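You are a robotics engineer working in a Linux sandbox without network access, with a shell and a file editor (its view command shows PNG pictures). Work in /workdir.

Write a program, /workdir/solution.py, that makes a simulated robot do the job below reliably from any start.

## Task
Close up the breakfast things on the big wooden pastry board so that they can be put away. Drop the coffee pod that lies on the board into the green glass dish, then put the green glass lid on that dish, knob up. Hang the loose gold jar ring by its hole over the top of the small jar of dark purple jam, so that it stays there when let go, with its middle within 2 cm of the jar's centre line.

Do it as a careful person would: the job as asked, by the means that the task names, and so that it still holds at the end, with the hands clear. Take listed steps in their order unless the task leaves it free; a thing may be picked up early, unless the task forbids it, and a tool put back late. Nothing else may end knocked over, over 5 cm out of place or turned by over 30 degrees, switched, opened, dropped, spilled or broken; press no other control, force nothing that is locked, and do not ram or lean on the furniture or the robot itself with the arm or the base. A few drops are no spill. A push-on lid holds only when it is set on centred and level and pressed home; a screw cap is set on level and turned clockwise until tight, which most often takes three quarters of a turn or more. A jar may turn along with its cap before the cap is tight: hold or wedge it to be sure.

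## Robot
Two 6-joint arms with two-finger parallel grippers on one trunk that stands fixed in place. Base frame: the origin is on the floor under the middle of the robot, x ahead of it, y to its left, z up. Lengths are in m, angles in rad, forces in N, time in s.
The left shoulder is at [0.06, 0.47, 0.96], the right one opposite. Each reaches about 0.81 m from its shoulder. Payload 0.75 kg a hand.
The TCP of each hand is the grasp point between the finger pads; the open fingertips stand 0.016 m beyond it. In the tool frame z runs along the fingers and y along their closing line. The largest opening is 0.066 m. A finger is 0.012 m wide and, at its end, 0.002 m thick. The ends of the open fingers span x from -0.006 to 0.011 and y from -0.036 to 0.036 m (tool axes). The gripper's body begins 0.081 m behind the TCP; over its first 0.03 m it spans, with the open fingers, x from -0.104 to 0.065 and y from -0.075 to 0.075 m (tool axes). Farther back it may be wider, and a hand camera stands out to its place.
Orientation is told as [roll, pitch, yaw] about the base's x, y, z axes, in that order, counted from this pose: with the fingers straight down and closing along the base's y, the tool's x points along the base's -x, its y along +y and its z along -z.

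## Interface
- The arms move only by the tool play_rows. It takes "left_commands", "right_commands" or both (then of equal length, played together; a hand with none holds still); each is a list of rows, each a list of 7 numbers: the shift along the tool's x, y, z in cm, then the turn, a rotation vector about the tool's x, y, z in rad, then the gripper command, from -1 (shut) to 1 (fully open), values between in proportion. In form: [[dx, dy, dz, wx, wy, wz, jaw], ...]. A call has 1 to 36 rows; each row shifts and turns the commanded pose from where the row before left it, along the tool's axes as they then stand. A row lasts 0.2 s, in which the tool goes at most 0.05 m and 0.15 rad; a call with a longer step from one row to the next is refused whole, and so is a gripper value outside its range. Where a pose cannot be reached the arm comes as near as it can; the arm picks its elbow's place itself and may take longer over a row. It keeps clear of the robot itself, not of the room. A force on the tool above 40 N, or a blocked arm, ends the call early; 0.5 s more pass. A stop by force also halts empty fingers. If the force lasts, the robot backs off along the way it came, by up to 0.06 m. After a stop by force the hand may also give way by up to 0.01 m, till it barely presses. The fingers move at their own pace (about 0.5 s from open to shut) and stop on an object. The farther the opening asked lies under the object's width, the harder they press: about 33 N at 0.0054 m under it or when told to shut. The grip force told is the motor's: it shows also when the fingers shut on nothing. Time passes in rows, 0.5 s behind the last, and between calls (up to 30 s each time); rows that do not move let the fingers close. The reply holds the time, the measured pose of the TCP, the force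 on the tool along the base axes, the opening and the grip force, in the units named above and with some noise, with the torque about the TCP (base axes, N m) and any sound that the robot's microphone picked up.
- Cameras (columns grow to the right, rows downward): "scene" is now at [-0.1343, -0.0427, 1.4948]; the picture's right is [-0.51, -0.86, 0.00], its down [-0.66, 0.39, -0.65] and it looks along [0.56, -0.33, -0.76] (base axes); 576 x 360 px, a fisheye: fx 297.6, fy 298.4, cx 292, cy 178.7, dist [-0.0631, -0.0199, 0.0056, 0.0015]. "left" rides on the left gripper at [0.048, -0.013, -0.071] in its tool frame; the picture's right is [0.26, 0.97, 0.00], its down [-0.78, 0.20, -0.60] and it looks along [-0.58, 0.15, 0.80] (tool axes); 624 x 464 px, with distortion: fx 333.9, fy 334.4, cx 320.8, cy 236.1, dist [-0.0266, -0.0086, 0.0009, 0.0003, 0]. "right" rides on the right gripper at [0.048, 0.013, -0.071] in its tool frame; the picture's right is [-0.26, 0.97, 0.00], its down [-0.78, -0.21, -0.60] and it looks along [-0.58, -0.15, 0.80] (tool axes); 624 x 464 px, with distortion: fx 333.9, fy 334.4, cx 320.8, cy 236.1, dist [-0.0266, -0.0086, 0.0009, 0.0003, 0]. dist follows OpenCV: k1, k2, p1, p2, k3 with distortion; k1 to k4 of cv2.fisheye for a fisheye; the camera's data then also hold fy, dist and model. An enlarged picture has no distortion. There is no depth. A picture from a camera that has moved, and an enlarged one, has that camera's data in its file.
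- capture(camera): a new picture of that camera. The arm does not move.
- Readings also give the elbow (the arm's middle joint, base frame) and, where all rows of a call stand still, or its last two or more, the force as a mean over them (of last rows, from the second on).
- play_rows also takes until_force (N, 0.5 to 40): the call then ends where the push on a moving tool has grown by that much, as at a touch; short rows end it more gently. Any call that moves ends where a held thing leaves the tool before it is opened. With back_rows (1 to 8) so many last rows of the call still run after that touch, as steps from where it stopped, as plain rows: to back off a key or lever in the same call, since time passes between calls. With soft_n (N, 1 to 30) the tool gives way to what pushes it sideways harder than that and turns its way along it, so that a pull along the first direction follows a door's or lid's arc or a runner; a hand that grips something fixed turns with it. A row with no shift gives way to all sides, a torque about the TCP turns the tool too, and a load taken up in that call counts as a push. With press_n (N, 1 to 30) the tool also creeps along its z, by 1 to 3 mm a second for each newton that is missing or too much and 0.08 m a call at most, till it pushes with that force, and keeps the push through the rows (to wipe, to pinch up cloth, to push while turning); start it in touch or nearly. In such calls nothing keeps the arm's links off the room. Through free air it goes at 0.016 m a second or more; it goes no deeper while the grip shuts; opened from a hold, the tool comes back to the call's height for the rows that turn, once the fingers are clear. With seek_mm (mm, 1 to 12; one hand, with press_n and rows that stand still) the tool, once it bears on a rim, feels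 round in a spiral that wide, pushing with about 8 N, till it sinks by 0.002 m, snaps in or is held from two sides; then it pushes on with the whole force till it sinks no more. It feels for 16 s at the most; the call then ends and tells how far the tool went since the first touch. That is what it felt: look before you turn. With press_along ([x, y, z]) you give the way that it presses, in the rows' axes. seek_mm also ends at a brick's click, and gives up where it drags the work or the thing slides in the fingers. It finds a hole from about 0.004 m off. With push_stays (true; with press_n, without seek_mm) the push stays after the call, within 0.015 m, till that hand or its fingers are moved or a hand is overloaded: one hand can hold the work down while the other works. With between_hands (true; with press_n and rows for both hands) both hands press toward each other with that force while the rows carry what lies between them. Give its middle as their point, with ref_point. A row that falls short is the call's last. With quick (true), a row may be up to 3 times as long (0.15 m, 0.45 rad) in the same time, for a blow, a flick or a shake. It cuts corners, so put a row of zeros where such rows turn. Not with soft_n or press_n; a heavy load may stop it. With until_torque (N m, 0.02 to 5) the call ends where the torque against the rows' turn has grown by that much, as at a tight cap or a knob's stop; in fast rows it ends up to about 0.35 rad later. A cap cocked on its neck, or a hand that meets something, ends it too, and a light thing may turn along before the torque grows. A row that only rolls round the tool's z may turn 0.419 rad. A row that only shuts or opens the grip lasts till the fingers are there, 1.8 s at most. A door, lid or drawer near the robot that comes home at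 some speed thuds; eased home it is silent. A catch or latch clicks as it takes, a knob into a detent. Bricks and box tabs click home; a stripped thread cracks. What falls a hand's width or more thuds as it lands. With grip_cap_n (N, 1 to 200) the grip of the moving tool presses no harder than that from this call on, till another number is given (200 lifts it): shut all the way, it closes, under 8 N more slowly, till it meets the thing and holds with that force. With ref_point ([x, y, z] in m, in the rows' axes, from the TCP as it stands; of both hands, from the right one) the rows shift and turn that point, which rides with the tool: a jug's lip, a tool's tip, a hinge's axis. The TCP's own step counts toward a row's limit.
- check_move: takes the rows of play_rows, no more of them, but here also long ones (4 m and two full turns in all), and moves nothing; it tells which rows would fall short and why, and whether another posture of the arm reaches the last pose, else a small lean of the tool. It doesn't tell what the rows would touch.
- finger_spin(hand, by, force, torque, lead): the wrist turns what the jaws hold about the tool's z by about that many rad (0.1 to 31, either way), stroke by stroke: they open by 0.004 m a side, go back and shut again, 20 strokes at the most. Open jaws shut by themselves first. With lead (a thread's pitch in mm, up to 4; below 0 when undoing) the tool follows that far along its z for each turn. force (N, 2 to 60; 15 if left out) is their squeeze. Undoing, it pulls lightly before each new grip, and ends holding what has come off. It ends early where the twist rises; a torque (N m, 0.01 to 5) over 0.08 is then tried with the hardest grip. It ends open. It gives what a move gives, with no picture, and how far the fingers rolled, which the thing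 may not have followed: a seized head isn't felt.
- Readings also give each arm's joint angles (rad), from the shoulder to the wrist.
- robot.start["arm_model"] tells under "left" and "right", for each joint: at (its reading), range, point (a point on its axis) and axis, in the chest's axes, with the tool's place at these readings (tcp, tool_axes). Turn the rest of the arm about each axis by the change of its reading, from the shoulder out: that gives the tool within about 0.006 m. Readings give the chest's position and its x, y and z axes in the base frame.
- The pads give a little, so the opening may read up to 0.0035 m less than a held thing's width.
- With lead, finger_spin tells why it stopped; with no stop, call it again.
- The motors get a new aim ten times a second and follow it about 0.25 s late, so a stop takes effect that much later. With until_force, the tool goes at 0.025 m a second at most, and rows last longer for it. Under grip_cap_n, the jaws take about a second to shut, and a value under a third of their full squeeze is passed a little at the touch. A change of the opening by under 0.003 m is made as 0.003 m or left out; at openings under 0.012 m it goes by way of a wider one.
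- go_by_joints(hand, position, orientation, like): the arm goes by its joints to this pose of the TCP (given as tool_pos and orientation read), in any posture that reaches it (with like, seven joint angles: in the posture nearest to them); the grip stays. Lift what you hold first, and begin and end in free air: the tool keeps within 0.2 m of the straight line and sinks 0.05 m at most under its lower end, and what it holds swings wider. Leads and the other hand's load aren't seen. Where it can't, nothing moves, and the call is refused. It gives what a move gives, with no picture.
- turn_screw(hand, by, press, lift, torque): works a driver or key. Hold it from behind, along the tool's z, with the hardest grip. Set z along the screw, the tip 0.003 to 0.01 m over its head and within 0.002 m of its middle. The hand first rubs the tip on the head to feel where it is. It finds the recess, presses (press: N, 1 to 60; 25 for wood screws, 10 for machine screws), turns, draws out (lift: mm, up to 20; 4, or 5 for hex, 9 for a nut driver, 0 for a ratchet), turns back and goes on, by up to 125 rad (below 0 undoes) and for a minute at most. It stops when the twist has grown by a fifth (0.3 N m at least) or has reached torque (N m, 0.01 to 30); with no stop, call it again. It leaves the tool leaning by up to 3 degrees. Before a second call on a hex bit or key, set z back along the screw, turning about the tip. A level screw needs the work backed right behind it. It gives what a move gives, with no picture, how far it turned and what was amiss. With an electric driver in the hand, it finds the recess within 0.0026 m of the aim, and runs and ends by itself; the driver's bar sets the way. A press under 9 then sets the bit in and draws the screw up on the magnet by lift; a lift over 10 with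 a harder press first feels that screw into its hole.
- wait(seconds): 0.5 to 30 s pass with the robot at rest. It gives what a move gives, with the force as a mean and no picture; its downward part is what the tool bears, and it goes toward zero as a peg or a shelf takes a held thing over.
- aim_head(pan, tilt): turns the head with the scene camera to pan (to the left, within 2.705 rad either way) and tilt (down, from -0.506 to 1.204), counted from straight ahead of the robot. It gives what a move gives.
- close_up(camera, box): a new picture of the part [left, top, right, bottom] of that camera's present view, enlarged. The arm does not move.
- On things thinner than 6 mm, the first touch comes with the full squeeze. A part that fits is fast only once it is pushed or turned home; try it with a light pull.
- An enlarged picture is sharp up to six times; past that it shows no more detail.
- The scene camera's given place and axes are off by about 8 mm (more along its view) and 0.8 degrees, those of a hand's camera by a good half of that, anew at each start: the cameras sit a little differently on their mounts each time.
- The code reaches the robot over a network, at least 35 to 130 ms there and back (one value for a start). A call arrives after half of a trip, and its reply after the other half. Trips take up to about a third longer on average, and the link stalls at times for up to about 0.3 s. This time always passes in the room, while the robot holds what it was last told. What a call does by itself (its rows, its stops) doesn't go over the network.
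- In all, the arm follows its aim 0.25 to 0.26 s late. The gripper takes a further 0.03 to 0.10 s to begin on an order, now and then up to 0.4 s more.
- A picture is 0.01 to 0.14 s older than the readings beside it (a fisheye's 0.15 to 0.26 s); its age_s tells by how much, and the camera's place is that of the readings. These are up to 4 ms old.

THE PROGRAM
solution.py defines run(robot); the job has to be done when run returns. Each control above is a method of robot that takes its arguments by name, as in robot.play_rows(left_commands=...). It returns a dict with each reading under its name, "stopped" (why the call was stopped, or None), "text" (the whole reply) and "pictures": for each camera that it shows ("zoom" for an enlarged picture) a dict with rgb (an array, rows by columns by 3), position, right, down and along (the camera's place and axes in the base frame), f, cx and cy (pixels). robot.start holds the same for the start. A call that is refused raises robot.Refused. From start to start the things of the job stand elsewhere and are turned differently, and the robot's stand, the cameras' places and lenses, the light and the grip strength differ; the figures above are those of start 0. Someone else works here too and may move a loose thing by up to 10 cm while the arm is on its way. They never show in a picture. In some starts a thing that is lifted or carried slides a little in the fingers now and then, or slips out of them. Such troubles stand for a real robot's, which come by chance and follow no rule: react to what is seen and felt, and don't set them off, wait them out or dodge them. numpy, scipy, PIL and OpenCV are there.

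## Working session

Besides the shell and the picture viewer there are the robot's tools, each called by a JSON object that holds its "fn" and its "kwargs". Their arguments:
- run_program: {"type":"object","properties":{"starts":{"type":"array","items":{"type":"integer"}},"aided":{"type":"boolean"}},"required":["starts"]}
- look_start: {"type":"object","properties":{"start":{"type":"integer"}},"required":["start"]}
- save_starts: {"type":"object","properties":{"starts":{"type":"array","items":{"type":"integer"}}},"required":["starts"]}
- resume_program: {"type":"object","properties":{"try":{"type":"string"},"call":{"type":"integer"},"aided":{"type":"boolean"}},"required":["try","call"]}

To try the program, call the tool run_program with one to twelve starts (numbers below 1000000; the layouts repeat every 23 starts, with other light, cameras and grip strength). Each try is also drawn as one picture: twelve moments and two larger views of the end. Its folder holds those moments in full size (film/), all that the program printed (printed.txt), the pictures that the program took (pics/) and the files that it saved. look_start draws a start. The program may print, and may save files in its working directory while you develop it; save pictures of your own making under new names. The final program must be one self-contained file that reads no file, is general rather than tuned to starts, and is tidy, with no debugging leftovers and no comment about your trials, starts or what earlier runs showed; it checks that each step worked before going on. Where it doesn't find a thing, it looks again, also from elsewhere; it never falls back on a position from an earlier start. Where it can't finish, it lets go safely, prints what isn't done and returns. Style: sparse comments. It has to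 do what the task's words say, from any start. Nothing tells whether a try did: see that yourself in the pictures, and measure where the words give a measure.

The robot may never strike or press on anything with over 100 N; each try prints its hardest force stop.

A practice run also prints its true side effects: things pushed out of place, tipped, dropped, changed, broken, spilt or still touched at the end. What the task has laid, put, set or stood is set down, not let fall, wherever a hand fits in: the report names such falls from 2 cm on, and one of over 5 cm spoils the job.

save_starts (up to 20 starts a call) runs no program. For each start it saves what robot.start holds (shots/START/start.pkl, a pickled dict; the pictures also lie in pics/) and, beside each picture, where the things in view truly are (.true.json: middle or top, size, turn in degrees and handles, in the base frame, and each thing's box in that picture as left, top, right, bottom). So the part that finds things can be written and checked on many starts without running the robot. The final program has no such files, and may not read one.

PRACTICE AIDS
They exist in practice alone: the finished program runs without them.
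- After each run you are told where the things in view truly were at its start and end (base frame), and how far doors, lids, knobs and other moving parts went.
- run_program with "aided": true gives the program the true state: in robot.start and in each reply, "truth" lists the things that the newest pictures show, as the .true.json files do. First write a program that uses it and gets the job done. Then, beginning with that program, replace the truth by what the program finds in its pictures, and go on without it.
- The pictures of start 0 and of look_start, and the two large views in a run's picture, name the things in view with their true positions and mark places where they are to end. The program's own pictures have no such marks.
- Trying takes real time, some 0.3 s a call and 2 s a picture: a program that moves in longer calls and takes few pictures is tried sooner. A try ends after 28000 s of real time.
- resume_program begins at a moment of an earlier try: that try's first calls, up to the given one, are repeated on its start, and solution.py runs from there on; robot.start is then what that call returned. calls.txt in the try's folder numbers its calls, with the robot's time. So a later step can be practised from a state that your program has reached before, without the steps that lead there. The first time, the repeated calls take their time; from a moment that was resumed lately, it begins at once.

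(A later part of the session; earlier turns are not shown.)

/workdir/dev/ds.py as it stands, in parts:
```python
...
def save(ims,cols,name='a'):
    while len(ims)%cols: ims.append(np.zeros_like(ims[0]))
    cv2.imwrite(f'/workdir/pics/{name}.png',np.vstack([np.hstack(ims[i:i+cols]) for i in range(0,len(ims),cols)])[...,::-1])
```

```bash
cd /workdir && cat solution.py | sed -n 620,1228p
```

```text
        views = {}
        overview = self.zoom(WORKSPACE, 0.4)
        for kind in SHAPES:
            if kind in self.things:
                continue
            for guess in self.candidates(overview, Thing(kind, WORKSPACE), (0.02, 0.02, 0.01, 0.005))[:3]:
                views[kind] = self.zoom(middle(guess), 0.1)
                thing = views[kind].track(guess, 0.01, ANYWHERE)
                if convincing(views[kind], thing):
                    self.things[kind] = thing
                    break
        heights = [t.foot[2] for t in self.things.values() if t.kind != 'dish']
        self.level = np.median(heights or [self.level])
        for kind in views.keys() & self.things.keys():
            ray = self.things[kind].foot - views[kind].eye
            foot = views[kind].eye + ray * (self.level - views[kind].eye[2]) / ray[2]
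            self.things[kind] = views[kind].refine(Thing(kind, foot), RESTING)

    def hiding(self, thing, eye, but=None):
        """The solids of the things that may stand between an eye and a thing."""
        def distance(t):
            return np.linalg.norm((middle(t) - eye)[:2])

        return [cloud for other in self.things.values() for cloud in solids(other)
                if other.kind not in (thing.kind, but) and distance(other) < distance(thing) + 0.03]

    def examine(self, guess, camera):
        """The convincing fits of a thing at rest near a guess."""
        view = camera.zoom(middle(guess), 0.1)
        covers = [cover + 0.1 * (cover - cover.mean(0)) for cover in self.hiding(guess, view.eye)]
        ways = (False, True) if guess.kind == 'ring' else (False,)
        fits = [view.refine(guess._replace(flipped=way), freedom(guess), covers) for way in ways]
        if guess.kind in ('pod', 'ring'):
            # One that looks too small for its place has fallen off the board.
            sized = [view.refine(fit, (*ANYWHERE[:3], freedom(guess)[3]), covers) for fit in fits]
            fits += [fit for fit in sized if middle(fit)[2] < middle(guess)[2] - 0.011]
        return [fit for fit in fits if convincing(view, fit, covers)]

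    def search(self, view, kind):
        """Likely places of a thing anywhere on the board, in any way that it can lie."""
        lying = [unit(np.append(a, 0.16)) for a in CIRCLE[::4]]
        centre = np.append(WORKSPACE[:2], self.level + HEIGHT[kind] / 2)
        guesses = [centred(kind, centre, axis) for axis in [UP] + ([-UP] + lying if kind == 'pod' else [])]
        return sorted((f for g in guesses for f in self.candidates(view, g, freedom(g))), key=lambda f: -f.score)

    def find(self, kind, camera):
        """Looks for a thing where it was, then all over the board."""
        fits = self.examine(self.things[kind], camera) if kind in self.things else []
        if not fits:
            guesses = self.search(camera.zoom(WORKSPACE, 0.4), kind)[:4]
            fits = [fit for guess in guesses for fit in self.examine(guess, camera)]
        if fits:
            self.things[kind] = max(fits, key=lambda fit: fit.score - 0.05 * fit.flipped)
        return bool(fits)

    def expect(self, kind, covers):
        """Makes sure that a thing has not been moved, unless this view of it has twice given a false alarm."""
        thing = self.things[kind]
        covers = covers + self.hiding(thing, self.wide.eye)
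        false_alarms = sum(t.kind == kind and apart(t, thing) < 0.003 for t in self.missed)
        if false_alarms < 2 and len(outline(thing, self.wide.eye, covers).points) > 32:
            seen = self.zoom(middle(thing), 0.1).refine(thing, freedom(thing), covers)
            # The dish stands out well, but its near edge has a pale band that can pass for the board.
            least, slack = (SURE[kind], 0.01) if kind == 'dish' else (0.33, 0.005)
            if seen.score < least or apart(seen, thing) > slack:
                self.missed.append(thing)
                raise Setback(f'the {kind} has been moved')

    def near(self, guess, covers):
        """A standing thing within a few centimetres of a guess and at its height, or None."""
        view = self.zoom(middle(guess), 0.1)
        covers = covers + self.hiding(guess, view.eye, 'ring')
        seen = view.refine(view.search_level(guess, (0, 0), covers, 1)[0], RESTING, covers)
        return seen._replace(axis=guess.axis) if seen.score > 0.8 * SURE[guess.kind] else None

    def follow(self, kind, covers):
        """Notes where a thing has been nudged to."""
        self.things[kind] = self.near(self.things[kind], covers) or self.things[kind]
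        return self.things[kind]

    def lifted(self, kind, rise, covers):
        """Whether a thing has come up with a hand."""
        guess = shifted(self.things[kind], rise)
        seen = self.near(guess, covers)
        return bool(seen) and apart(seen, guess) < min(0.4 * rise[2], 0.007)

    def lookalikes(self, thing, bias=0):
        """The solids against which a thing's outline does not show."""
        return [solid(self.things['jar'], 'band') + bias] if thing.kind == 'ring' else []

    def pod_share(self, dish):
        """The share of the dish's opening that is both redder and paler than its green glass."""
        disc = np.pad(np.linspace(0.05, 1, 15)[:, None, None] ** 0.5 * 0.06 * CIRCLE, ((0, 0), (0, 0), (0, 1)))
        colours = self.zoom(middle(dish), 0.1).sample(dish.foot + HEIGHT['dish'] * UP + disc, 0.003)
        excess = (colours - np.median(colours, axis=(0, 1))) @ np.transpose([[-1, 0, 1], [-1, 1, 0]])
        return np.mean(excess.min(-1) > 0.5)

    def lid_over(self, dish):
        """The lid as it lies on the dish, or None."""
        guess = Thing('lid', dish.foot + HEIGHT['dish'] * UP)
        view, covers = self.zoom(middle(guess), 0.1), solids(dish)
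        lid = view.refine(view.search_level(guess, (0, 0), covers, 1)[0], (*RESTING[:3], 0.01), covers)
        return lid if lid.score > SURE['lid'] else None

    def ring_over(self, jar):
        """The ring on the jar, or None. It lies on the jar's shoulder, or hangs aslant from the jar's top."""
        view, covers = self.zoom(top(jar), 0.1), [solid(jar, 'band')]
        leans = [np.append(lean, 0) for lean in lattice(0.7, 0.7, 0.175) if np.linalg.norm(lean) < 0.8]
        hanging = [centred('ring', top(jar) + 0.006 * UP + 0.013 * (lean - np.linalg.norm(lean) * UP),
                           turn(np.cross(UP, lean)) @ UP) for lean in leans]
        shifts = lattice(0.004, 0.004, 0.002) @ across(unit(top(jar) - view.eye))
        fits = [view.refine(view.best_shifts(guesses, shifts, 0.002, covers, 1)[0], (0.002, 0.002, 0.002, 0.05),
                            covers, (3, 2, 2)) for guesses in (hanging, [Thing('ring', jar.foot + SHOULDER * UP)])]
        ring = max(fits, key=lambda fit: fit.score)
        return ring if ring.score > 0.45 else None

    def gaps(self, points, without=()):
        """The least distance of the points from the board and from each thing."""
        gaps = {'board': points[:, 2].min() - self.level}
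        for kind, thing in self.things.items():
            if kind not in without:
                inner, outer, height = np.array(TUBES[kind]).T[..., None] / 1000
                radial = np.hypot(*(points[:, :2] - middle(thing)[:2]).T)
                beside = np.maximum(radial - outer, inner - radial)
                above = points[:, 2] - middle(thing)[2] + HEIGHT[kind] / 2 - height
                corner = (beside > 0) & (above > 0)
                gaps[kind] = np.where(corner, np.hypot(beside, above), np.maximum(beside, above)).min()
        return gaps


REACH = 0.575
TILTS = np.radians(np.arange(25, 80, 3))
SWERVES = np.arange(-8, 9) * 0.12

# A point of the fingers, its height above a thing's foot and shift aside, the openings, and what a good hold is.
Grip = namedtuple('Grip', 'point height aside opening release force widths')
GRIPS = {
    'pod': Grip((0, 0, 0), 0.034, 0.0, OPEN, 0.058, 12, (0.034, 0.056)),
    'lid': Grip((0, 0, 0), 0.074, 0.0, OPEN, 0.05, 200, (0.014, 0.030)),
    'ring': Grip((0.008, 0, 0.016), 0.007, 0.032, 0.028, 0.028, 200, (0.0008, 0.010)),
}


def cheapest(options, extra, purpose):
    """The option with the least sum of its own cost and the extra cost, which is dear to work out."""
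    best, choice = np.inf, None
    for cost, option in sorted(options, key=lambda o: o[0]):
        if cost >= best:
            break
        total = cost + extra(option)
        if total < best:
            best, choice = total, option
    if choice is None:
        raise Setback(f'there is no room to {purpose}')
    return choice


def crowding(gap, least, ample):
    return np.inf if gap < least else 6 * max(0, (ample - gap) / (ample - least)) ** 2


def hidden_share(thing, eye, covers):
    return 1 - len(outline(thing, eye, covers).points) / len(outline(thing, eye).points)


def bearing(start, spot):
    return np.arctan2(spot[1] - start[1], spot[0] - start[0])


def stances(hand, spot):
    """Tool axes from which a hand can work at a spot, each with its tilt and a cost for turning aside."""
    straight = bearing(hand.shoulder, spot)
    return [(tilt, 1.5 * swerve ** 2, facing(tilt, straight + swerve)) for tilt in TILTS for swerve in SWERVES]


def strain(hand, pose):
    """Cost of a pose near the end of the arm's reach or with a nearly straight wrist."""
    wrist = hand.wrist(moved(pose, hand.bias))
    distance = np.linalg.norm(wrist)
    if not 0.25 < distance < 0.6:
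        return np.inf
    forearm = turn(unit(np.cross(UP, wrist)) * np.arccos(distance / 0.606)) @ wrist / distance
    bend = np.arccos(forearm @ pose.rot[:, 2])
    stretch = max(0, (distance - 0.545) / 0.025) ** 2 + max(0, (distance - REACH) / 0.003) ** 2
    return stretch + 30 * max(0, 0.45 - bend) ** 2


def within_reach(hand, pose):
    wrist = hand.wrist(pose)
    excess = np.hypot(*wrist[:2]) - np.sqrt(max(REACH ** 2 - wrist[2] ** 2, 0))
    return Pose(pose.pos - max(excess, 0) * unit(wrist * [1, 1, 0]), pose.rot)


def ahead(rot):
    return unit(rot[:, 2] * [1, 1, 0])


def grasp_pose(thing, rot, side):
    grip = GRIPS[thing.kind]
    rise = (grip.height - rot[2] @ grip.point - HEIGHT[thing.kind] / 2) * thing.axis * thing.axis[2]
    return Pose(middle(thing) + rise + side * grip.aside * rot[:, 1], rot)


def bringing(held, centre, rot):
    """The pose that puts the middle of a held thing at a spot."""
    return Pose(centre - rot @ middle(held), rot)


def arrivals(board, hand, load, side, hover):
    """For each tilt of the fingers, the least cost of holding a load at its goal and just above it."""
    costs, cloud = dict.fromkeys(TILTS, np.inf), hand.cloud(GRIPS[load.kind].release)
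    for tilt, cost, rot in stances(hand, load.foot):
        pose = grasp_pose(load, rot, side)
        cost += strain(hand, raised(pose, hover))
        if cost < costs[tilt] and min(board.gaps(placed(cloud, pose), [load.kind]).values()) > 0.002:
            costs[tilt] = cost
    return costs


def choose_grasp(board, hands, thing, goal, hover, stiffness):
    """The hand, tool axes and side for taking a thing to a goal; stiffness is the cost of tilting it on the way."""
    grip, options = GRIPS[thing.kind], []
    sunk = max(0, board.level + HEIGHT[thing.kind] / 2 - middle(thing)[2])
    for hand in hands:
        for side in (1, -1) if grip.aside else (1,):
            onward = arrivals(board, hand, centred(thing.kind, goal, UP), side, hover)
            for tilt, cost, rot in stances(hand, thing.foot):
                cost += strain(hand, raised(grasp_pose(thing, rot, side), 0.015)) + 8 * (tilt - 0.6) ** 2
                cost += min(c + stiffness * (t - tilt) ** 2 for t, c in onward.items())
                cost += 30 * (thing.axis @ rot[:, 1] * (thing.axis @ np.cross(UP, rot[:, 1]))) ** 2
                options.append((cost + (side * hand.shoulder[1] < 0 < grip.aside), (hand, rot, side)))

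    def closeness(option):
        hand, rot, side = option
        pose, cloud = grasp_pose(thing, rot, side), hand.cloud(grip.opening)
        gaps = board.gaps(np.vstack([placed(cloud, backed(pose, d)) for d in (0, 0.02, 0.045, 0.075)]))
        own = min(gaps.pop('board') + sunk, gaps.pop(thing.kind))
        return crowding(own, 0.0, 0.004) + crowding(min(gaps.values(), default=1), 0.002, 0.018)

    return cheapest(options, closeness, f'take the {thing.kind}')


def choose_delivery(board, hand, held, spots, stiffness, hover, without=()):
    """The spot, out of (cost, spot) pairs, and the tool axes for letting a held thing go."""
    options = []
    for _, cost, rot in stances(hand, spots[0][1]):
        cost += stiffness * np.sum((rot @ held.axis - UP) ** 2)
        options += [(cost + price + strain(hand, raised(bringing(held, spot, rot), 0.01)), (spot, rot))
                    for price, spot in spots]
    cloud = hand.cloud(GRIPS[held.kind].release)

    def closeness(option):
        pose = bringing(held, *option)
        cost = crowding(min(board.gaps(placed(cloud, pose), without).values()), 0.004, 0.012)
        if cost < np.inf:
            load = centred(held.kind, option[0] + hover * UP, pose.rot @ held.axis)
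            covers = [placed(block, raised(pose, hover)) for block in hand.blocks(GRIPS[held.kind].widths[0])]
            cost += 10 * hidden_share(load, board.wide.eye, covers) ** 2
        return cost

    spot, rot = cheapest(options, closeness, f'let go of the {held.kind}')
    if stiffness > 50:
        lean, side = np.cross(rot @ held.axis, UP), np.cross(UP, ahead(rot))
        rot = turn(lean @ ahead(rot) * ahead(rot) + np.clip(lean @ side, -0.027, 0.027) * side) @ rot
    return spot, rot


def choose_post(board, hand, thing):
    """A pose from which a hand's camera sees a thing past the others, square to the scene camera's view."""
    options, spot, cloud = [], top(thing), hand.cloud(OPEN)
    for x, y in lattice(0.21, 0.06, 0.03) + [spot[0] - 0.06, spot[1] + 0.34 * np.sign(hand.shoulder[1])]:
        for z in (1.11, 1.14, 1.17):
            pose = Pose(np.array([x, y, z]), facing(0.8, bearing((x, y), spot)))
            slant = unit(spot - pose.pos) @ unit(spot - board.wide.eye)
            options.append((strain(hand, pose) + 4 * slant ** 2, pose))

    def hindrance(pose):
        eye = placed(hand.blocks(OPEN)[-1].mean(0), pose)
        covers = [cover + margin for cover in board.hiding(thing, eye) for margin in ([0.01, 0, 0], [-0.01, 0, 0])]
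        gap = min(board.gaps(placed(cloud, pose)).values())
        return 10 * hidden_share(Thing('ring', spot - 0.01 * UP), eye, covers) + crowding(gap, 0.02, 0.04)

    return cheapest(options, hindrance, f'watch the {thing.kind}')

ATTEMPTS = 6
SEATINGS = 4
LID_SAG = 0.002
HOLE = 0.031
MOST_DIP = 0.011
SEATED = -0.0025


def dip(axis):
    """How far the low side of the ring's hole lies under its middle."""
    return HOLE * np.linalg.norm(axis[:2])


class Job:
    def __init__(self, robot):
        self.robot = robot
        self.board = Board(robot)
        self.hands = [Hand(robot, 'left'), Hand(robot, 'right')]
< truncated lines 303-323 >
...nd(kind, self.board) or any(self.look_out(hand, kind) for hand in self.hands)):
                raise Setback(f'the {kind} was not found')
        return [self.board.things[kind] for kind in kinds]

    def look_out(self, hand, kind):
        """Looks for a thing from the side of the board, with a hand's camera."""
        side = np.sign(hand.shoulder[1])
        hand.glide([Pose(np.array([0.5, 0.3 * side, 1.17]), facing(0.65, -1.2 * side))], 0.03)
        hand.look()
        for mark in ('jar', 'lid', 'dish'):
            if mark != kind and mark in self.board.things and self.tried(self.align, hand, self.board.things[mark]):
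                break
        found = self.board.find(kind, hand)
        hand.glide([hand.home], 0.03)
        if found:
            self.board.follow(kind, [])
        return found

    def travel(self, hand, goal):
        """Goes up, across and down, as low as is clear of the things."""
        cloud = np.vstack([hand.cloud(hand.width)] + (solids(hand.held) if hand.held else []))
        start, goal = hand.pose, within_reach(hand, goal)
        for height in np.arange(min(start.pos[2], goal.pos[2]), 1.25, 0.01):
            ends = [within_reach(hand, raised(p, max(0, height - p.pos[2]))) for p in (start, goal)]
            if all(min(self.board.gaps(placed(cloud, p) - hand.bias).values()) > 0.015
                   for p in between(*ends, 0.015)):
                break
        hand.doubt = hand.doubt + np.eye(3) * min(0.03 * np.linalg.norm(goal.pos - start.pos), 0.008) ** 2
        hand.glide(ends, 0.025)
        hand.settle(goal, 0.003)

    def retreat(self, hand):
        """Puts back what a hand has lifted, lets go and takes the hand home."""
        if hand.holds() and hand.held.kind not in self.board.things:
            self.travel(hand, raised(self.origin, 0.015))
            self.set_down(hand, self.origin, 0.003)
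        if hand.held:
            self.let_go(hand)
        hand.glide([backed(raised(hand.pose, 0.025), 0.025)], 0.006)
        hand.glide([within_reach(hand, raised(hand.pose, hand.home.pos[2] - hand.pose.pos[2])), hand.home], 0.03)
        hand.swing(hand.home)
        hand.grip(OPEN)

    def sight(self, hand, guess, spread):
        """Finds a thing with the hand's camera and ties the hand's frame to it."""
        view = hand.look()
        thing = view.track(guess, spread, (0.015, 0.015, 0.015, 0.04 if spread > 0.02 else 0.01), hand.finger_covers())
        if thing.score < 0.75 * SURE[guess.kind]:
            raise Setback(f'the {guess.kind} is not where it was')
        if guess.axis[2] > 0.99:
            thing = hand.straighten(thing)
        hand.tie(middle(thing) - middle(self.board.things[thing.kind]), middle(thing) - view.eye, 0.002)
        return thing

    def pick(self, thing, goal, hover, stiffness):
        """Takes up a thing so that it can be brought to a goal, and gives the hand."""
        grip = GRIPS[thing.kind]
        hand, rot, side = choose_grasp(self.board, self.hands, thing, goal, hover, stiffness)
        self.travel(hand, moved(backed(grasp_pose(thing, rot, side), 0.075), hand.bias))
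        self.board.expect(thing.kind, hand.scene_covers())
        thing = self.sight(hand, shifted(thing, hand.bias), 0.03)
        hand.grip(grip.opening)
        for distance in (0.04, 0.015):
            hand.settle(backed(grasp_pose(thing, rot, side), distance), 0.002)
            thing = self.sight(hand, thing, 0.009)
        hand.settle(grasp_pose(thing, rot, side))
        hand.held = in_tool(thing, hand.pose)
        hand.grip(0.0, grip_cap_n=grip.force)
        if grip.aside and hand.width > 0.0035:
            # The thin wall sits askew between the pads; a little farther back it turns flat against them.
            hand.grip(grip.opening)
            thing = shifted(thing, -0.01 * ahead(rot))
            hand.settle(grasp_pose(thing, rot, side))
            hand.grip(0.0)
        hand.held, self.origin = in_tool(thing, hand.pose), hand.pose
        if not hand.holds():
            raise Setback(f'the fingers missed the {thing.kind}')
        taken = self.board.things.pop(thing.kind)
        nearest = min(self.board.things.values(), key=lambda t: apart(t, taken) - RADIUS[t.kind])
        overlap = RADIUS[nearest.kind] + RADIUS[taken.kind] - apart(nearest, taken)
        away = np.clip(overlap + 0.01, 0.005, 0.04) * unit((taken.foot - nearest.foot) * [1, 1, 0])
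        on_board = middle(taken)[2] < self.board.level + HEIGHT[taken.kind]
        hand.glide([moved(hand.pose, 0.02 * UP + on_board * away)], 0.005)
        self.check_hold(hand)
        return hand

    def check_hold(self, hand):
        """Makes sure that the load is still in the fingers, and notes how it sits there."""
        load = hand.load()
        if not hand.holds():
            raise Setback(f'the {load.kind} slipped out of the fingers')
        covers = hand.finger_covers() + self.board.lookalikes(load, hand.bias)
        seen = hand.look().track(load, 0.009, (0.005, 0.005, 0.005, 0.1), covers)
        if seen.score > 0.75 * SURE[load.kind]:
            hand.held = in_tool(seen, hand.pose)
        if hand.overhang() > HEIGHT[load.kind] - 0.0045:
            raise Setback(f'the {load.kind} has slid to the ends of the fingers')

    def take_post(self, hand, thing):
        self.travel(hand, choose_post(self.board, hand, thing))
        hand.look()

    def align(self, hand, thing):
        """Ties the hand's frame to the top of a thing that it has looked at from afar."""
        view, before = hand.zoom(top(thing), 0.16), (hand.bias, hand.lean)
        covers = self.board.hiding(thing, view.eye)
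        shifts = lattice(0.05, 0.05, 0.002) @ across(unit(top(thing) - view.eye))
        hand.bias = hand.bias + view.best_shifts([thing], shifts, 0.003, covers, 1)[0].foot - thing.foot
        for _ in range(2):
            seen = hand.zoom(top(thing), 0.1).track(thing, 0.006, (0.015, 0.015, 0.015, 0.04), covers)
            if seen.score < 0.85 * SURE[thing.kind]:
                hand.bias, hand.lean = before
                raise Setback(f'the {thing.kind} cannot be seen from the side')
            hand.bias = top(hand.straighten(shifted(seen, hand.bias))) - top(thing)

    def spot_load(self, hand, cameras, spread):
        """Ties the hand's frame to the scene camera's by the load, and gives the load as the cameras see it."""
        hand.doubt, axis = hand.doubt + np.eye(3) * (spread / 2) ** 2, 0.1 * hand.load().axis
        for camera in cameras:
            guess = shifted(hand.load(), -hand.bias)
            view = camera.zoom(middle(guess), 0.1)
            distance = np.linalg.norm(middle(guess) - view.eye)
            covers = [c for c in hand.scene_covers() if np.linalg.norm(c - view.eye, axis=1).min() < distance]
            if guess.kind == 'ring':
                covers += self.board.hiding(guess, view.eye, 'jar') + self.board.lookalikes(guess)
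            seen = view.track(guess, spread, (spread, spread, spread, 0.07), covers)
            if seen.score > 0.85 * SURE[guess.kind]:
                hand.tie(middle(hand.load()) - middle(seen), middle(seen) - view.eye, 0.0025 / seen.score ** 2)
                axis = axis + seen.axis
        return centred(hand.held.kind, middle(hand.load()) - hand.bias, unit(axis))

    def bring(self, hand, target, spots, stiffness, hover, without=()):
        """Carries the load to just above the best of some spots on a target, and gives the pose that puts it there."""
        for _ in range(3):
            held = hand.held
            spot, rot = choose_delivery(self.board, hand, held, spots, stiffness, hover, without)
            self.travel(hand, bringing(held, spot + hand.bias + hover * UP, rot))
            self.check_hold(hand)
            if held.axis @ hand.held.axis > np.cos(0.07):
                break
        self.spot_load(hand, [self.board], 0.015)
        self.board.expect(target, hand.laden_covers())
        return bringing(hand.held, spot + hand.bias, rot)

    def set_down(self, hand, pose, press):
        hand.settle(raised(pose, 0.007))
        hand.glide([raised(pose, -press)], 0.003, learn=False)

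    def let_go(self, hand):
        kind, hand.held = hand.held.kind, None
        hand.grip(GRIPS[kind].release, grip_cap_n=200)

    def pod_into_dish(self):
        dish, pod = self.need('dish', 'pod')
        lowest = dish.foot + (0.012 + HEIGHT['pod'] / 2) * UP
        stiffness = 20 * (pod.axis[2] > 0.9)
        hand = self.pick(pod, lowest + 0.035 * UP, 0, stiffness)
        back = unit((hand.shoulder - dish.foot) * [1, 1, 0])
        spots = [(250 * drop + 30 * near, lowest + drop * UP + near * back)
                 for drop in np.arange(10) * 0.004 for near in (0, 0.012, 0.024)]
        hand.settle(self.bring(hand, 'dish', spots, stiffness, 0.04), 0.003)
        self.let_go(hand)

    def lid_onto_dish(self):
        dish, lid = self.need('dish', 'lid')
        spot = top(dish) + [LID_SAG, 0, HEIGHT['lid'] / 2]
        hand = self.pick(lid, spot, 0.015, 300)
        self.set_down(hand, self.bring(hand, 'dish', [(0, spot)], 300, 0.02), 0.007)
        self.let_go(hand)

    def ring_onto_jar(self):
        """The ring's hole barely takes the jar's top, so the free hand watches from the side as well."""
        jar, ring = self.need('jar', 'ring')
        spot = top(jar) + HEIGHT['ring'] / 2 * UP
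        hand = self.pick(ring, spot, 0.04, 150)
        free = next(other for other in self.hands if other is not hand)
        posted = self.tried(self.take_post, free, jar)
        self.board.expect('jar', hand.laden_covers())
        cameras = [self.board, free] if posted and self.tried(self.align, free, jar) else [self.board]
        slant = dip(self.bring(hand, 'jar', [(0, spot)], 300, 0.035, ['jar']).rot @ hand.held.axis)
        if slant > MOST_DIP:
            raise Setback('the ring cannot be held level over the jar')
        for tries_left in reversed(range(SEATINGS)):
            lowest, highest = self.seat(hand, top(jar), cameras)
            if (highest if tries_left and slant < MOST_DIP / 2 else lowest) < SEATED:
                return self.shake_off(hand)
            seated = hand.pose
            hand.glide([raised(seated, 0.012 - lowest)], 0.003, learn=False)
            if self.board.lifted('jar', hand.pose.pos - seated.pos, hand.laden_covers()):
                # The jar hangs in the ring, so the ring is over it after all.
                hand.glide([raised(seated, -0.002)], 0.002, learn=False)
                return self.shake_off(hand)
            self.check_hold(hand)
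            jar = self.board.follow('jar', hand.laden_covers())
        raise Setback('the ring does not go over the jar')

    def seat(self, hand, spot, cameras):
        """Hooks the ring's near side on the jar and levels it, and gives the span of its rim's heights over the jar."""
        def at(fore, left, height, tilt):
            forth, side = ahead(level), np.cross(UP, ahead(level))
            rot = turn(-tilt * side) @ level
            return Pose(spot + hand.bias + fore * forth + left * side + height * UP - rot @ hand.held.foot, rot)

        def span():
            ring = self.spot_load(hand, cameras, 0.005)
            return (ring.foot - spot)[2] + np.array([-1, 1]) * dip(ring.axis)

        for hover, spread in ((0.01, 0.012), (0.003, 0.005)):
            level, least = hand.level(self.spot_load(hand, cameras, spread)), 0
            while np.linalg.norm(hand.wrist(at(0, 0, 0, least))) > REACH + 0.007 and HOLE * least < MOST_DIP:
                least += 0.01
            hook = max(least, 0.12)
            hand.settle(at(-0.006, 0, hover + HOLE * hook, hook), 0.0025)
        for _ in range(3):
            hand.glide([at(-0.006, 0, 0, hook)], 0.0015, fine=True)
            if (hand.load().foot - hand.bias - spot)[2] < 0.0015:
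                break
        hand.glide([at(0.002, 0, -0.001, hook), at(0.003, 0, -0.004, hook)], 0.001, learn=False, fine=True)
        depth = np.clip(hand.overhang() - 0.001, 0.004, 0.006)
        hand.glide(between(hand.pose, at(0.004, 0, -depth, least), 0.0015, 0.012), learn=False)
        for width in (0.002, 0.0035):
            if span()[1] < SEATED - 0.001:
                break
            hand.glide([at(0, width * way, -depth, least) for way in (1, -1, 1, -1, 0)], 0.0015, learn=False, fine=True)
        hand.relax()
        return span()

    def shake_off(self, hand):
        """Lets the ring go, rocking the fingers as they rise, since one may be pinched between ring and jar."""
        self.let_go(hand)
        pos, rot = hand.pose
        hand.glide([Pose(pos + 0.001 * i * UP, turn(0.12 * way * rot[:, 1]) @ rot)
                    for i, way in enumerate([1, -1, 1, -1, 1, -1, 0], 1)], 0.004, learn=False)

    def pod_is_in(self):
        return self.board.pod_share(*self.need('dish')) > 0.06

    def lid_is_on(self):
        """A lid that sits off centre is set on anew, with a little more slack each time."""
        self.lid_slack = min(self.lid_slack + 0.002, 0.012)
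        dish = self.board.things['dish']
        lid = self.board.lid_over(dish)
        if lid:
            self.board.things['lid'] = lid
        return bool(lid) and apart(lid, dish) < self.lid_slack and lid.axis[2] > np.cos(0.12)

    def ring_is_on(self):
        jar = self.board.follow('jar', [])
        ring = self.board.ring_over(jar)
        return bool(ring) and apart(ring, jar) < 0.02

    def tried(self, action, *arguments):
        """Does an action or a check and tells whether it went well; a setback is printed."""
        try:
            return action(*arguments) in (None, True)
        except (Setback, self.robot.Refused) as setback:
            print(f'Setback: {setback}')
            return False

    def see_through(self, kind, step, check):
        if kind in self.placed and self.tried(check):
            return True
        self.placed.discard(kind)
        for _ in range(ATTEMPTS):
            self.tried(step)
            for hand in self.hands:
                for _ in range(3):
                    if np.linalg.norm(hand.pose.pos - hand.home.pos) > 0.04:
                        self.tried(self.retreat, hand)
            if self.tried(check):
                self.placed |= {kind, 'dish'} if kind == 'lid' else {kind}
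                return True
        return False


def run(robot):
    job = Job(robot)
    pod = 'pod', job.pod_into_dish, job.pod_is_in
    lid = 'lid', job.lid_onto_dish, job.lid_is_on
    ring = 'ring', job.ring_onto_jar, job.ring_is_on
    job.tried(job.prepare)
    # The lid is checked once more at the end, since the work on the ring is done right beside it.
    for step in (pod, lid, ring, lid):
        if not job.see_through(*step):
            break
    undone = [step.__name__.replace('_', ' ') for kind, step, _ in (pod, lid, ring) if kind not in job.placed]
    print('Not done: ' + ', '.join(undone) if undone else 'Done.')
```

```bash
cd /workdir && awk '{print}' runs/094_start209/calls.txt | cut -c1-170 | sed -n 118,215p; ls runs/094_start209/pics | wc -l; ls runs/094_start209/pics | head -400 | tr '\n' ' '
```

```text
118 114.3 s play_rows
119 115.4 s play_rows
120 117.2 s play_rows
121 117.3 s capture
122 122.0 s play_rows
123 123.1 s play_rows
124 123.2 s capture
125 123.4 s close_up
126 123.6 s close_up
127 123.7 s close_up
128 123.9 s close_up
129 126.4 s play_rows
130 127.4 s play_rows
131 128.4 s play_rows
132 128.6 s capture
133 128.8 s close_up
134 129.0 s close_up
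135 129.1 s close_up
136 129.3 s close_up
137 130.8 s play_rows
138 130.9 s close_up
139 131.1 s close_up
140 132.2 s play_rows
141 134.0 s play_rows
142 137.4 s play_rows
143 141.8 s play_rows
144 141.9 s close_up
145 142.1 s close_up
146 146.1 s play_rows
147 146.2 s close_up
148 146.5 s close_up
149 151.6 s play_rows
150 152.4 s play_rows
151 152.5 s close_up
152 152.7 s close_up
153 155.1 s play_rows
154 155.2 s close_up
155 155.4 s capture
156 155.6 s close_up
157 155.7 s close_up
158 155.9 s close_up
159 157.0 s play_rows
160 157.2 s close_up
161 157.3 s close_up
162 158.4 s play_rows
163 160.2 s play_rows
164 163.5 s play_rows
165 167.1 s play_rows
166 167.2 s close_up
167 167.4 s close_up
168 171.5 s play_rows
169 171.6 s close_up
170 171.8 s close_up
171 176.7 s play_rows
172 177.5 s play_rows
173 177.6 s close_up
174 177.8 s close_up
175 178.8 s play_rows
176 183.6 s play_rows
177 186.2 s play_rows
178 190.5 s play_rows
179 191.5 s go_by_joints
180 192.7 s play_rows
181 195.1 s play_rows
182 199.7 s play_rows
183 200.6 s go_by_joints
184 201.4 s play_rows
185 201.5 s close_up
186 201.7 s close_up
187 201.8 s close_up
188 202.0 s close_up
189 202.1 s close_up
190 202.7 s close_up
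191 202.8 s close_up
192 202.9 s close_up
193 206.6 s play_rows
194 206.7 s capture
195 206.9 s close_up
196 207.1 s close_up
197 207.2 s close_up
198 207.4 s close_up
199 207.5 s close_up
200 207.7 s close_up
201 207.8 s close_up
202 208.0 s close_up
203 208.5 s close_up
204 208.7 s close_up
205 208.8 s close_up
206 208.9 s close_up
207 212.6 s play_rows
208 216.2 s play_rows
209 216.3 s capture
210 216.6 s close_up
211 216.7 s close_up
212 216.9 s close_up
213 217.0 s close_up
214 217.4 s close_up
215 217.5 s close_up
492
000_left.json 000_left.png 000_right.json 000_right.png 000_scene.json 000_scene.png 003_left.json 003_left.png 006_right.json 006_right.png 010_scene.json 010_scene.png 011_zoom.json 011_zoom.png 012_zoom.json 012_zoom.png 013_zoom.json 013_zoom.png 014_zoom.json 014_zoom.png 015_zoom.json 015_zoom.png 016_zoom.json 016_zoom.png 017_zoom.json 017_zoom.png 018_zoom.json 018_zoom.png 019_zoom.json 019_zoom.png 020_zoom.json 020_zoom.png 021_zoom.json 021_zoom.png 022_zoom.json 022_zoom.png 023_zoom.json 023_zoom.png 027_zoom.json 027_zoom.png 028_left.json 028_left.png 031_left.json 031_left.png 034_left.json 034_left.png 039_left.json 039_left.png 044_left.json 044_left.png 045_zoom.json 045_zoom.png 046_zoom.json 046_zoom.png 055_zoom.json 055_zoom.png 056_zoom.json 056_zoom.png 057_zoom.json 057_zoom.png 058_zoom.json 058_zoom.png 059_zoom.json 059_zoom.png 060_zoom.json 060_zoom.png 061_zoom.json 061_zoom.png 062_zoom.json 062_zoom.png 063_zoom.json 063_zoom.png 064_zoom.json 064_zoom.png 065_zoom.json 065_zoom.png 069_zoom.json 069_zoom.png 075_zoom.json 075_zoom.png 076_zoom.json 076_zoom.png 077_zoom.json 077_zoom.png 078_zoom.json 078_zoom.png 079_zoom.json 079_zoom.png 080_zoom.json 080_zoom.png 081_zoom.json 081_zoom.png 082_zoom.json 082_zoom.png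 086_zoom.json 086_zoom.png 087_right.json 087_right.png 091_right.json 091_right.png 094_right.json 094_right.png 101_right.json 101_right.png 105_right.json 105_right.png 106_zoom.json 106_zoom.png 107_zoom.json 107_zoom.png 117_zoom.json 117_zoom.png 118_zoom.json 118_zoom.png 119_zoom.json 119_zoom.png 120_zoom.json 120_zoom.png 124_zoom.json 124_zoom.png 125_left.json 125_left.png 128_left.json 128_left.png 131_left.json 131_left.png 139_left.json 139_left.png 142_right.json 142_right.png 143_zoom.json 143_zoom.png 145_zoom.json 145_zoom.png 146_zoom.json 146_zoom.png 147_zoom.json 147_zoom.png 151_left.json 151_left.png 152_zoom.json 152_zoom.png 153_zoom.json 153_zoom.png 154_zoom.json 154_zoom.png 155_zoom.json 155_zoom.png 158_zoom.json 158_zoom.png 159_zoom.json 159_zoom.png 165_zoom.json 165_zoom.png 166_zoom.json 166_zoom.png 168_zoom.json 168_zoom.png 169_zoom.json 169_zoom.png 173_zoom.json 173_zoom.png 174_zoom.json 174_zoom.png 176_zoom.json 176_zoom.png 177_left.json 177_left.png 178_zoom.json 178_zoom.png 179_zoom.json 179_zoom.png 180_zoom.json 180_zoom.png 182_zoom.json 182_zoom.png 183_zoom.json 183_zoom.png 189_zoom.json 189_zoom.png 190_zoom.json 190_zoom.png 193_zoom.json 193_zoom.png 194_zoom.json 194_zoom.png 197_zoom.json 197_zoom.png 198_zoom.json 198_zoom.png 211_zoom.json 211_zoom.png 212_zoom.json 212_zoom.png 213_zoom.json 213_zoom.png 214_zoom.json 214_zoom.png 215_zoom.json 215_zoom.png 216_zoom.json 216_zoom.png 217_zoom.json 217_zoom.png 218_zoom.json 218_zoom.png 221_left.json 221_left.png 222_zoom.json 222_zoom.png 223_zoom.json 223_zoom.png 224_zoom.json 224_zoom.png 225_zoom.json 225_zoom.png 226_zoom.json 226_zoom.png 227_zoom.json 227_zoom.png 228_zoom.json 228_zoom.png 229_zoom.json 229_zoom.png 230_zoom.json 230_zoom.png 231_zoom.json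 231_zoom.png 232_zoom.json 232_zoom.png 233_zoom.json 233_zoom.png 236_right.json 236_right.png 237_zoom.json 237_zoom.png 238_zoom.json 238_zoom.png 239_zoom.json 239_zoom.png 240_zoom.json 240_zoom.png 241_zoom.json 241_zoom.png 242_zoom.json 242_zoom.png 244_zoom.json 244_zoom.png 245_zoom.json 245_zoom.png 246_zoom.json 246_zoom.png 247_zoom.json 247_zoom.png 249_zoom.json 249_zoom.png 250_zoom.json 250_zoom.png 251_zoom.json 251_zoom.png 252_zoom.json 252_zoom.png 253_zoom.json 253_zoom.png 254_zoom.json 254_zoom.png 255_zoom.json 255_zoom.png 256_zoom.json 256_zoom.png 258_left.json 258_left.png 259_zoom.json 259_zoom.png 260_zoom.json 260_zoom.png 261_zoom.json 261_zoom.png 262_zoom.json 262_zoom.png 263_zoom.json 263_zoom.png 264_zoom.json 264_zoom.png 265_zoom.json 265_zoom.png 266_zoom.json 266_zoom.png 267_zoom.json 267_zoom.png 269_zoom.json 269_zoom.png 270_zoom.json 270_zoom.png 273_right.json 273_right.png 274_zoom.json 274_zoom.png 275_zoom.json 275_zoom.png 276_zoom.json 276_zoom.png 277_zoom.json 277_zoom.png 278_zoom.json 278_zoom.png 279_zoom.json 279_zoom.png 280_zoom.json 280_zoom.png 283_zoom.json 283_zoom.png 284_zoom.json 284_zoom.png 285_zoom.json 285_zoom.png 286_zoom.json 286_zoom.png 287_zoom.json 287_zoom.png 288_zoom.json 288_zoom.png 289_zoom.json 289_zoom.png 290_zoom.json 290_zoom.png 292_left.json 292_left.png 293_zoom.json 293_zoom.png 294_zoom.json 294_zoom.png 295_zoom.json 295_zoom.png 296_zoom.json 296_zoom.png 297_zoom.json 297_zoom.png 298_zoom.json 298_zoom.png 299_zoom.json 299_zoom.png 300_zoom.json 300_zoom.png 301_zoom.json 301_zoom.png 302_zoom.json 302_zoom.png 303_zoom.json 303_zoom.png 307_right.json 307_right.png 308_zoom.json 308_zoom.png 309_zoom.json 309_zoom.png 310_zoom.json 310_zoom.png 311_zoom.json 311_zoom.png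 312_zoom.json 312_zoom.png 313_zoom.json 313_zoom.png 314_zoom.json 314_zoom.png 316_zoom.json 316_zoom.png 317_zoom.json 317_zoom.png 318_zoom.json 318_zoom.png 319_zoom.json 319_zoom.png 320_zoom.json 320_zoom.png 321_zoom.json 321_zoom.png 322_zoom.json 322_zoom.png 323_zoom.json 323_zoom.png 325_left.json 325_left.png 326_zoom.json 326_zoom.png 327_zoom.json 327_zoom.png 328_zoom.json 328_zoom.png 329_zoom.json 329_zoom.png 330_zoom.json 330_zoom.png 331_zoom.json 331_zoom.png 332_zoom.json 332_zoom.png 333_zoom.json 333_zoom.png 
```

```bash
cd /workdir && sed -n 918,948p solution.py; ls dev src; cat mk.sh; cat /tmp/ver.py
```

```text
    def __init__(self, robot):
        self.robot = robot
        self.board = Board(robot)
        self.hands = [Hand(robot, 'left'), Hand(robot, 'right')]
        self.placed = set()
        self.origin = None
        self.lid_slack = 0.004

    def prepare(self):
        for hand in self.hands:
            hand.swing(hand.home)
            hand.grip(OPEN)
            hand.look()
        for pan, tilt in HEAD_AIMS:
            self.board.aim(pan, tilt)
            self.board.survey()
            if len(self.board.things) == len(SHAPES):
                break

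    def need(self, *kinds):
        """Finds some things, and sees whether the others that are loose on the board have been moved."""
        for kind in self.board.things.keys() - self.placed - set(kinds):
            self.board.find(kind, self.board)
        for kind in kinds:
            if not (self.board.find(kind, self.board) or any(self.look_out(hand, kind) for hand in self.hands)):
                raise Setback(f'the {kind} was not found')
        return [self.board.things[kind] for kind in kinds]

    def look_out(self, hand, kind):
        """Looks for a thing from the side of the board, with a hand's camera."""
        side = np.sign(hand.shoulder[1])
dev:
a1.py
a2.py
count.txt
dbg.py
ds.py
ed.py
f1.py
f2.py
f3.py
f4.py
f5.py
f6.py
f7.py
f8.py
fit.pkl
g.py
ins.json
lib.py
lib0.py
m1.py
m2.py
m3.py
mont.py
mount.pkl
mount2.pkl
mount3.pkl
p1.py
peek.py
pre.py
rec.py
rel.sh
t_all.py
t_basin.py
t_cr.py
t_data.py
t_drop.py
t_drop2.py
t_exp.py
t_exp_079.py
t_fault.py
t_full.py
t_fullv.py
t_grip.py
t_gs.py
t_ins.py
t_j1.py
t_j2.py
t_jam.py
t_lat.py
t_lid.py
t_lid2.py
t_lidonly.py
t_look.py
t_move.py
t_off.py
t_offs.py
t_only.py
t_peek.py
t_r1.py
t_reach.py
t_ring.py
t_ring2.py
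t_ring3.py
t_s2.py
t_s3.py
t_s4.py
t_s5.py
t_s6.py
t_s7.py
t_s8.py
t_sb.py
t_seat.py
t_x1.py
t_x2.py
t_x3.py
trials.txt
v1.py
v10.py
v11.py
v12.py
v2.py
v3.py
v4.py
v5.py
v6.py
v7.py
v8.py
v9.py
vis0.py

src:
10_head.py
20_vision.py
30_arm.py
40_hand.py
50_board.py
55_plan.py
60_job.py
#!/bin/sh
cd /workdir; if [ -n "$1" ]; then (cat src/*.py dev/dbg.py; for f in "$@"; do cat dev/$f.py; done) > solution.py; else cat src/*.py > solution.py; fi; python3 -c "import ast;ast.parse(open('solution.py').read())"
import glob,sys
from PIL import Image, ImageDraw
runs=sorted(glob.glob(f'/workdir/runs/{sys.argv[1]}_*')); S=210
im=Image.new('RGB',(S*6,S*4))
for i,r in enumerate(runs):
    fs=sorted(glob.glob(r+'/pics/*.png')); names=[f.split('/')[-1] for f in fs]; num=[int(n[:3]) for n in names]
    k=next(j for j,n in enumerate(names) if 'right' in n and num[j]>10)
    gaps=[j for j in range(1,k) if num[j]-num[j-1]>5 and 'zoom' in names[j] and 'zoom' in names[j+1]]
    for row,f in enumerate((fs[gaps[-1]+1],fs[-2])):
        a=Image.open(f).convert('RGB').resize((S,S),Image.LANCZOS); ImageDraw.Draw(a).text((3,3),r[-3:],fill=(0,0,255))
        im.paste(a,(S*(i%6),S*(2*(i//6)+row)))
im.save('/workdir/pics/b.png')
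```

```bash
cd /workdir && python3 - <<'E'
from PIL import Image, ImageDraw
r='runs/094_start209/pics/'
ns=['158_zoom','159_zoom','165_zoom','166_zoom','173_zoom','174_zoom','189_zoom','190_zoom','197_zoom','198_zoom','211_zoom','213_zoom','177_left','221_left','236_right']
S=340
im=Image.new('RGB',(S*5,S*3))
for i,n in enumerate(ns):
    a=Image.open(r+n+'.png').convert('RGB'); a.thumbnail((S,S),Image.LANCZOS); ImageDraw.Draw(a).text((3,3),n,fill=(0,0,255)); im.paste(a,(S*(i%5),S*(i//5)))
im.save('pics/a.png')
E
```

```text
(no output)
```

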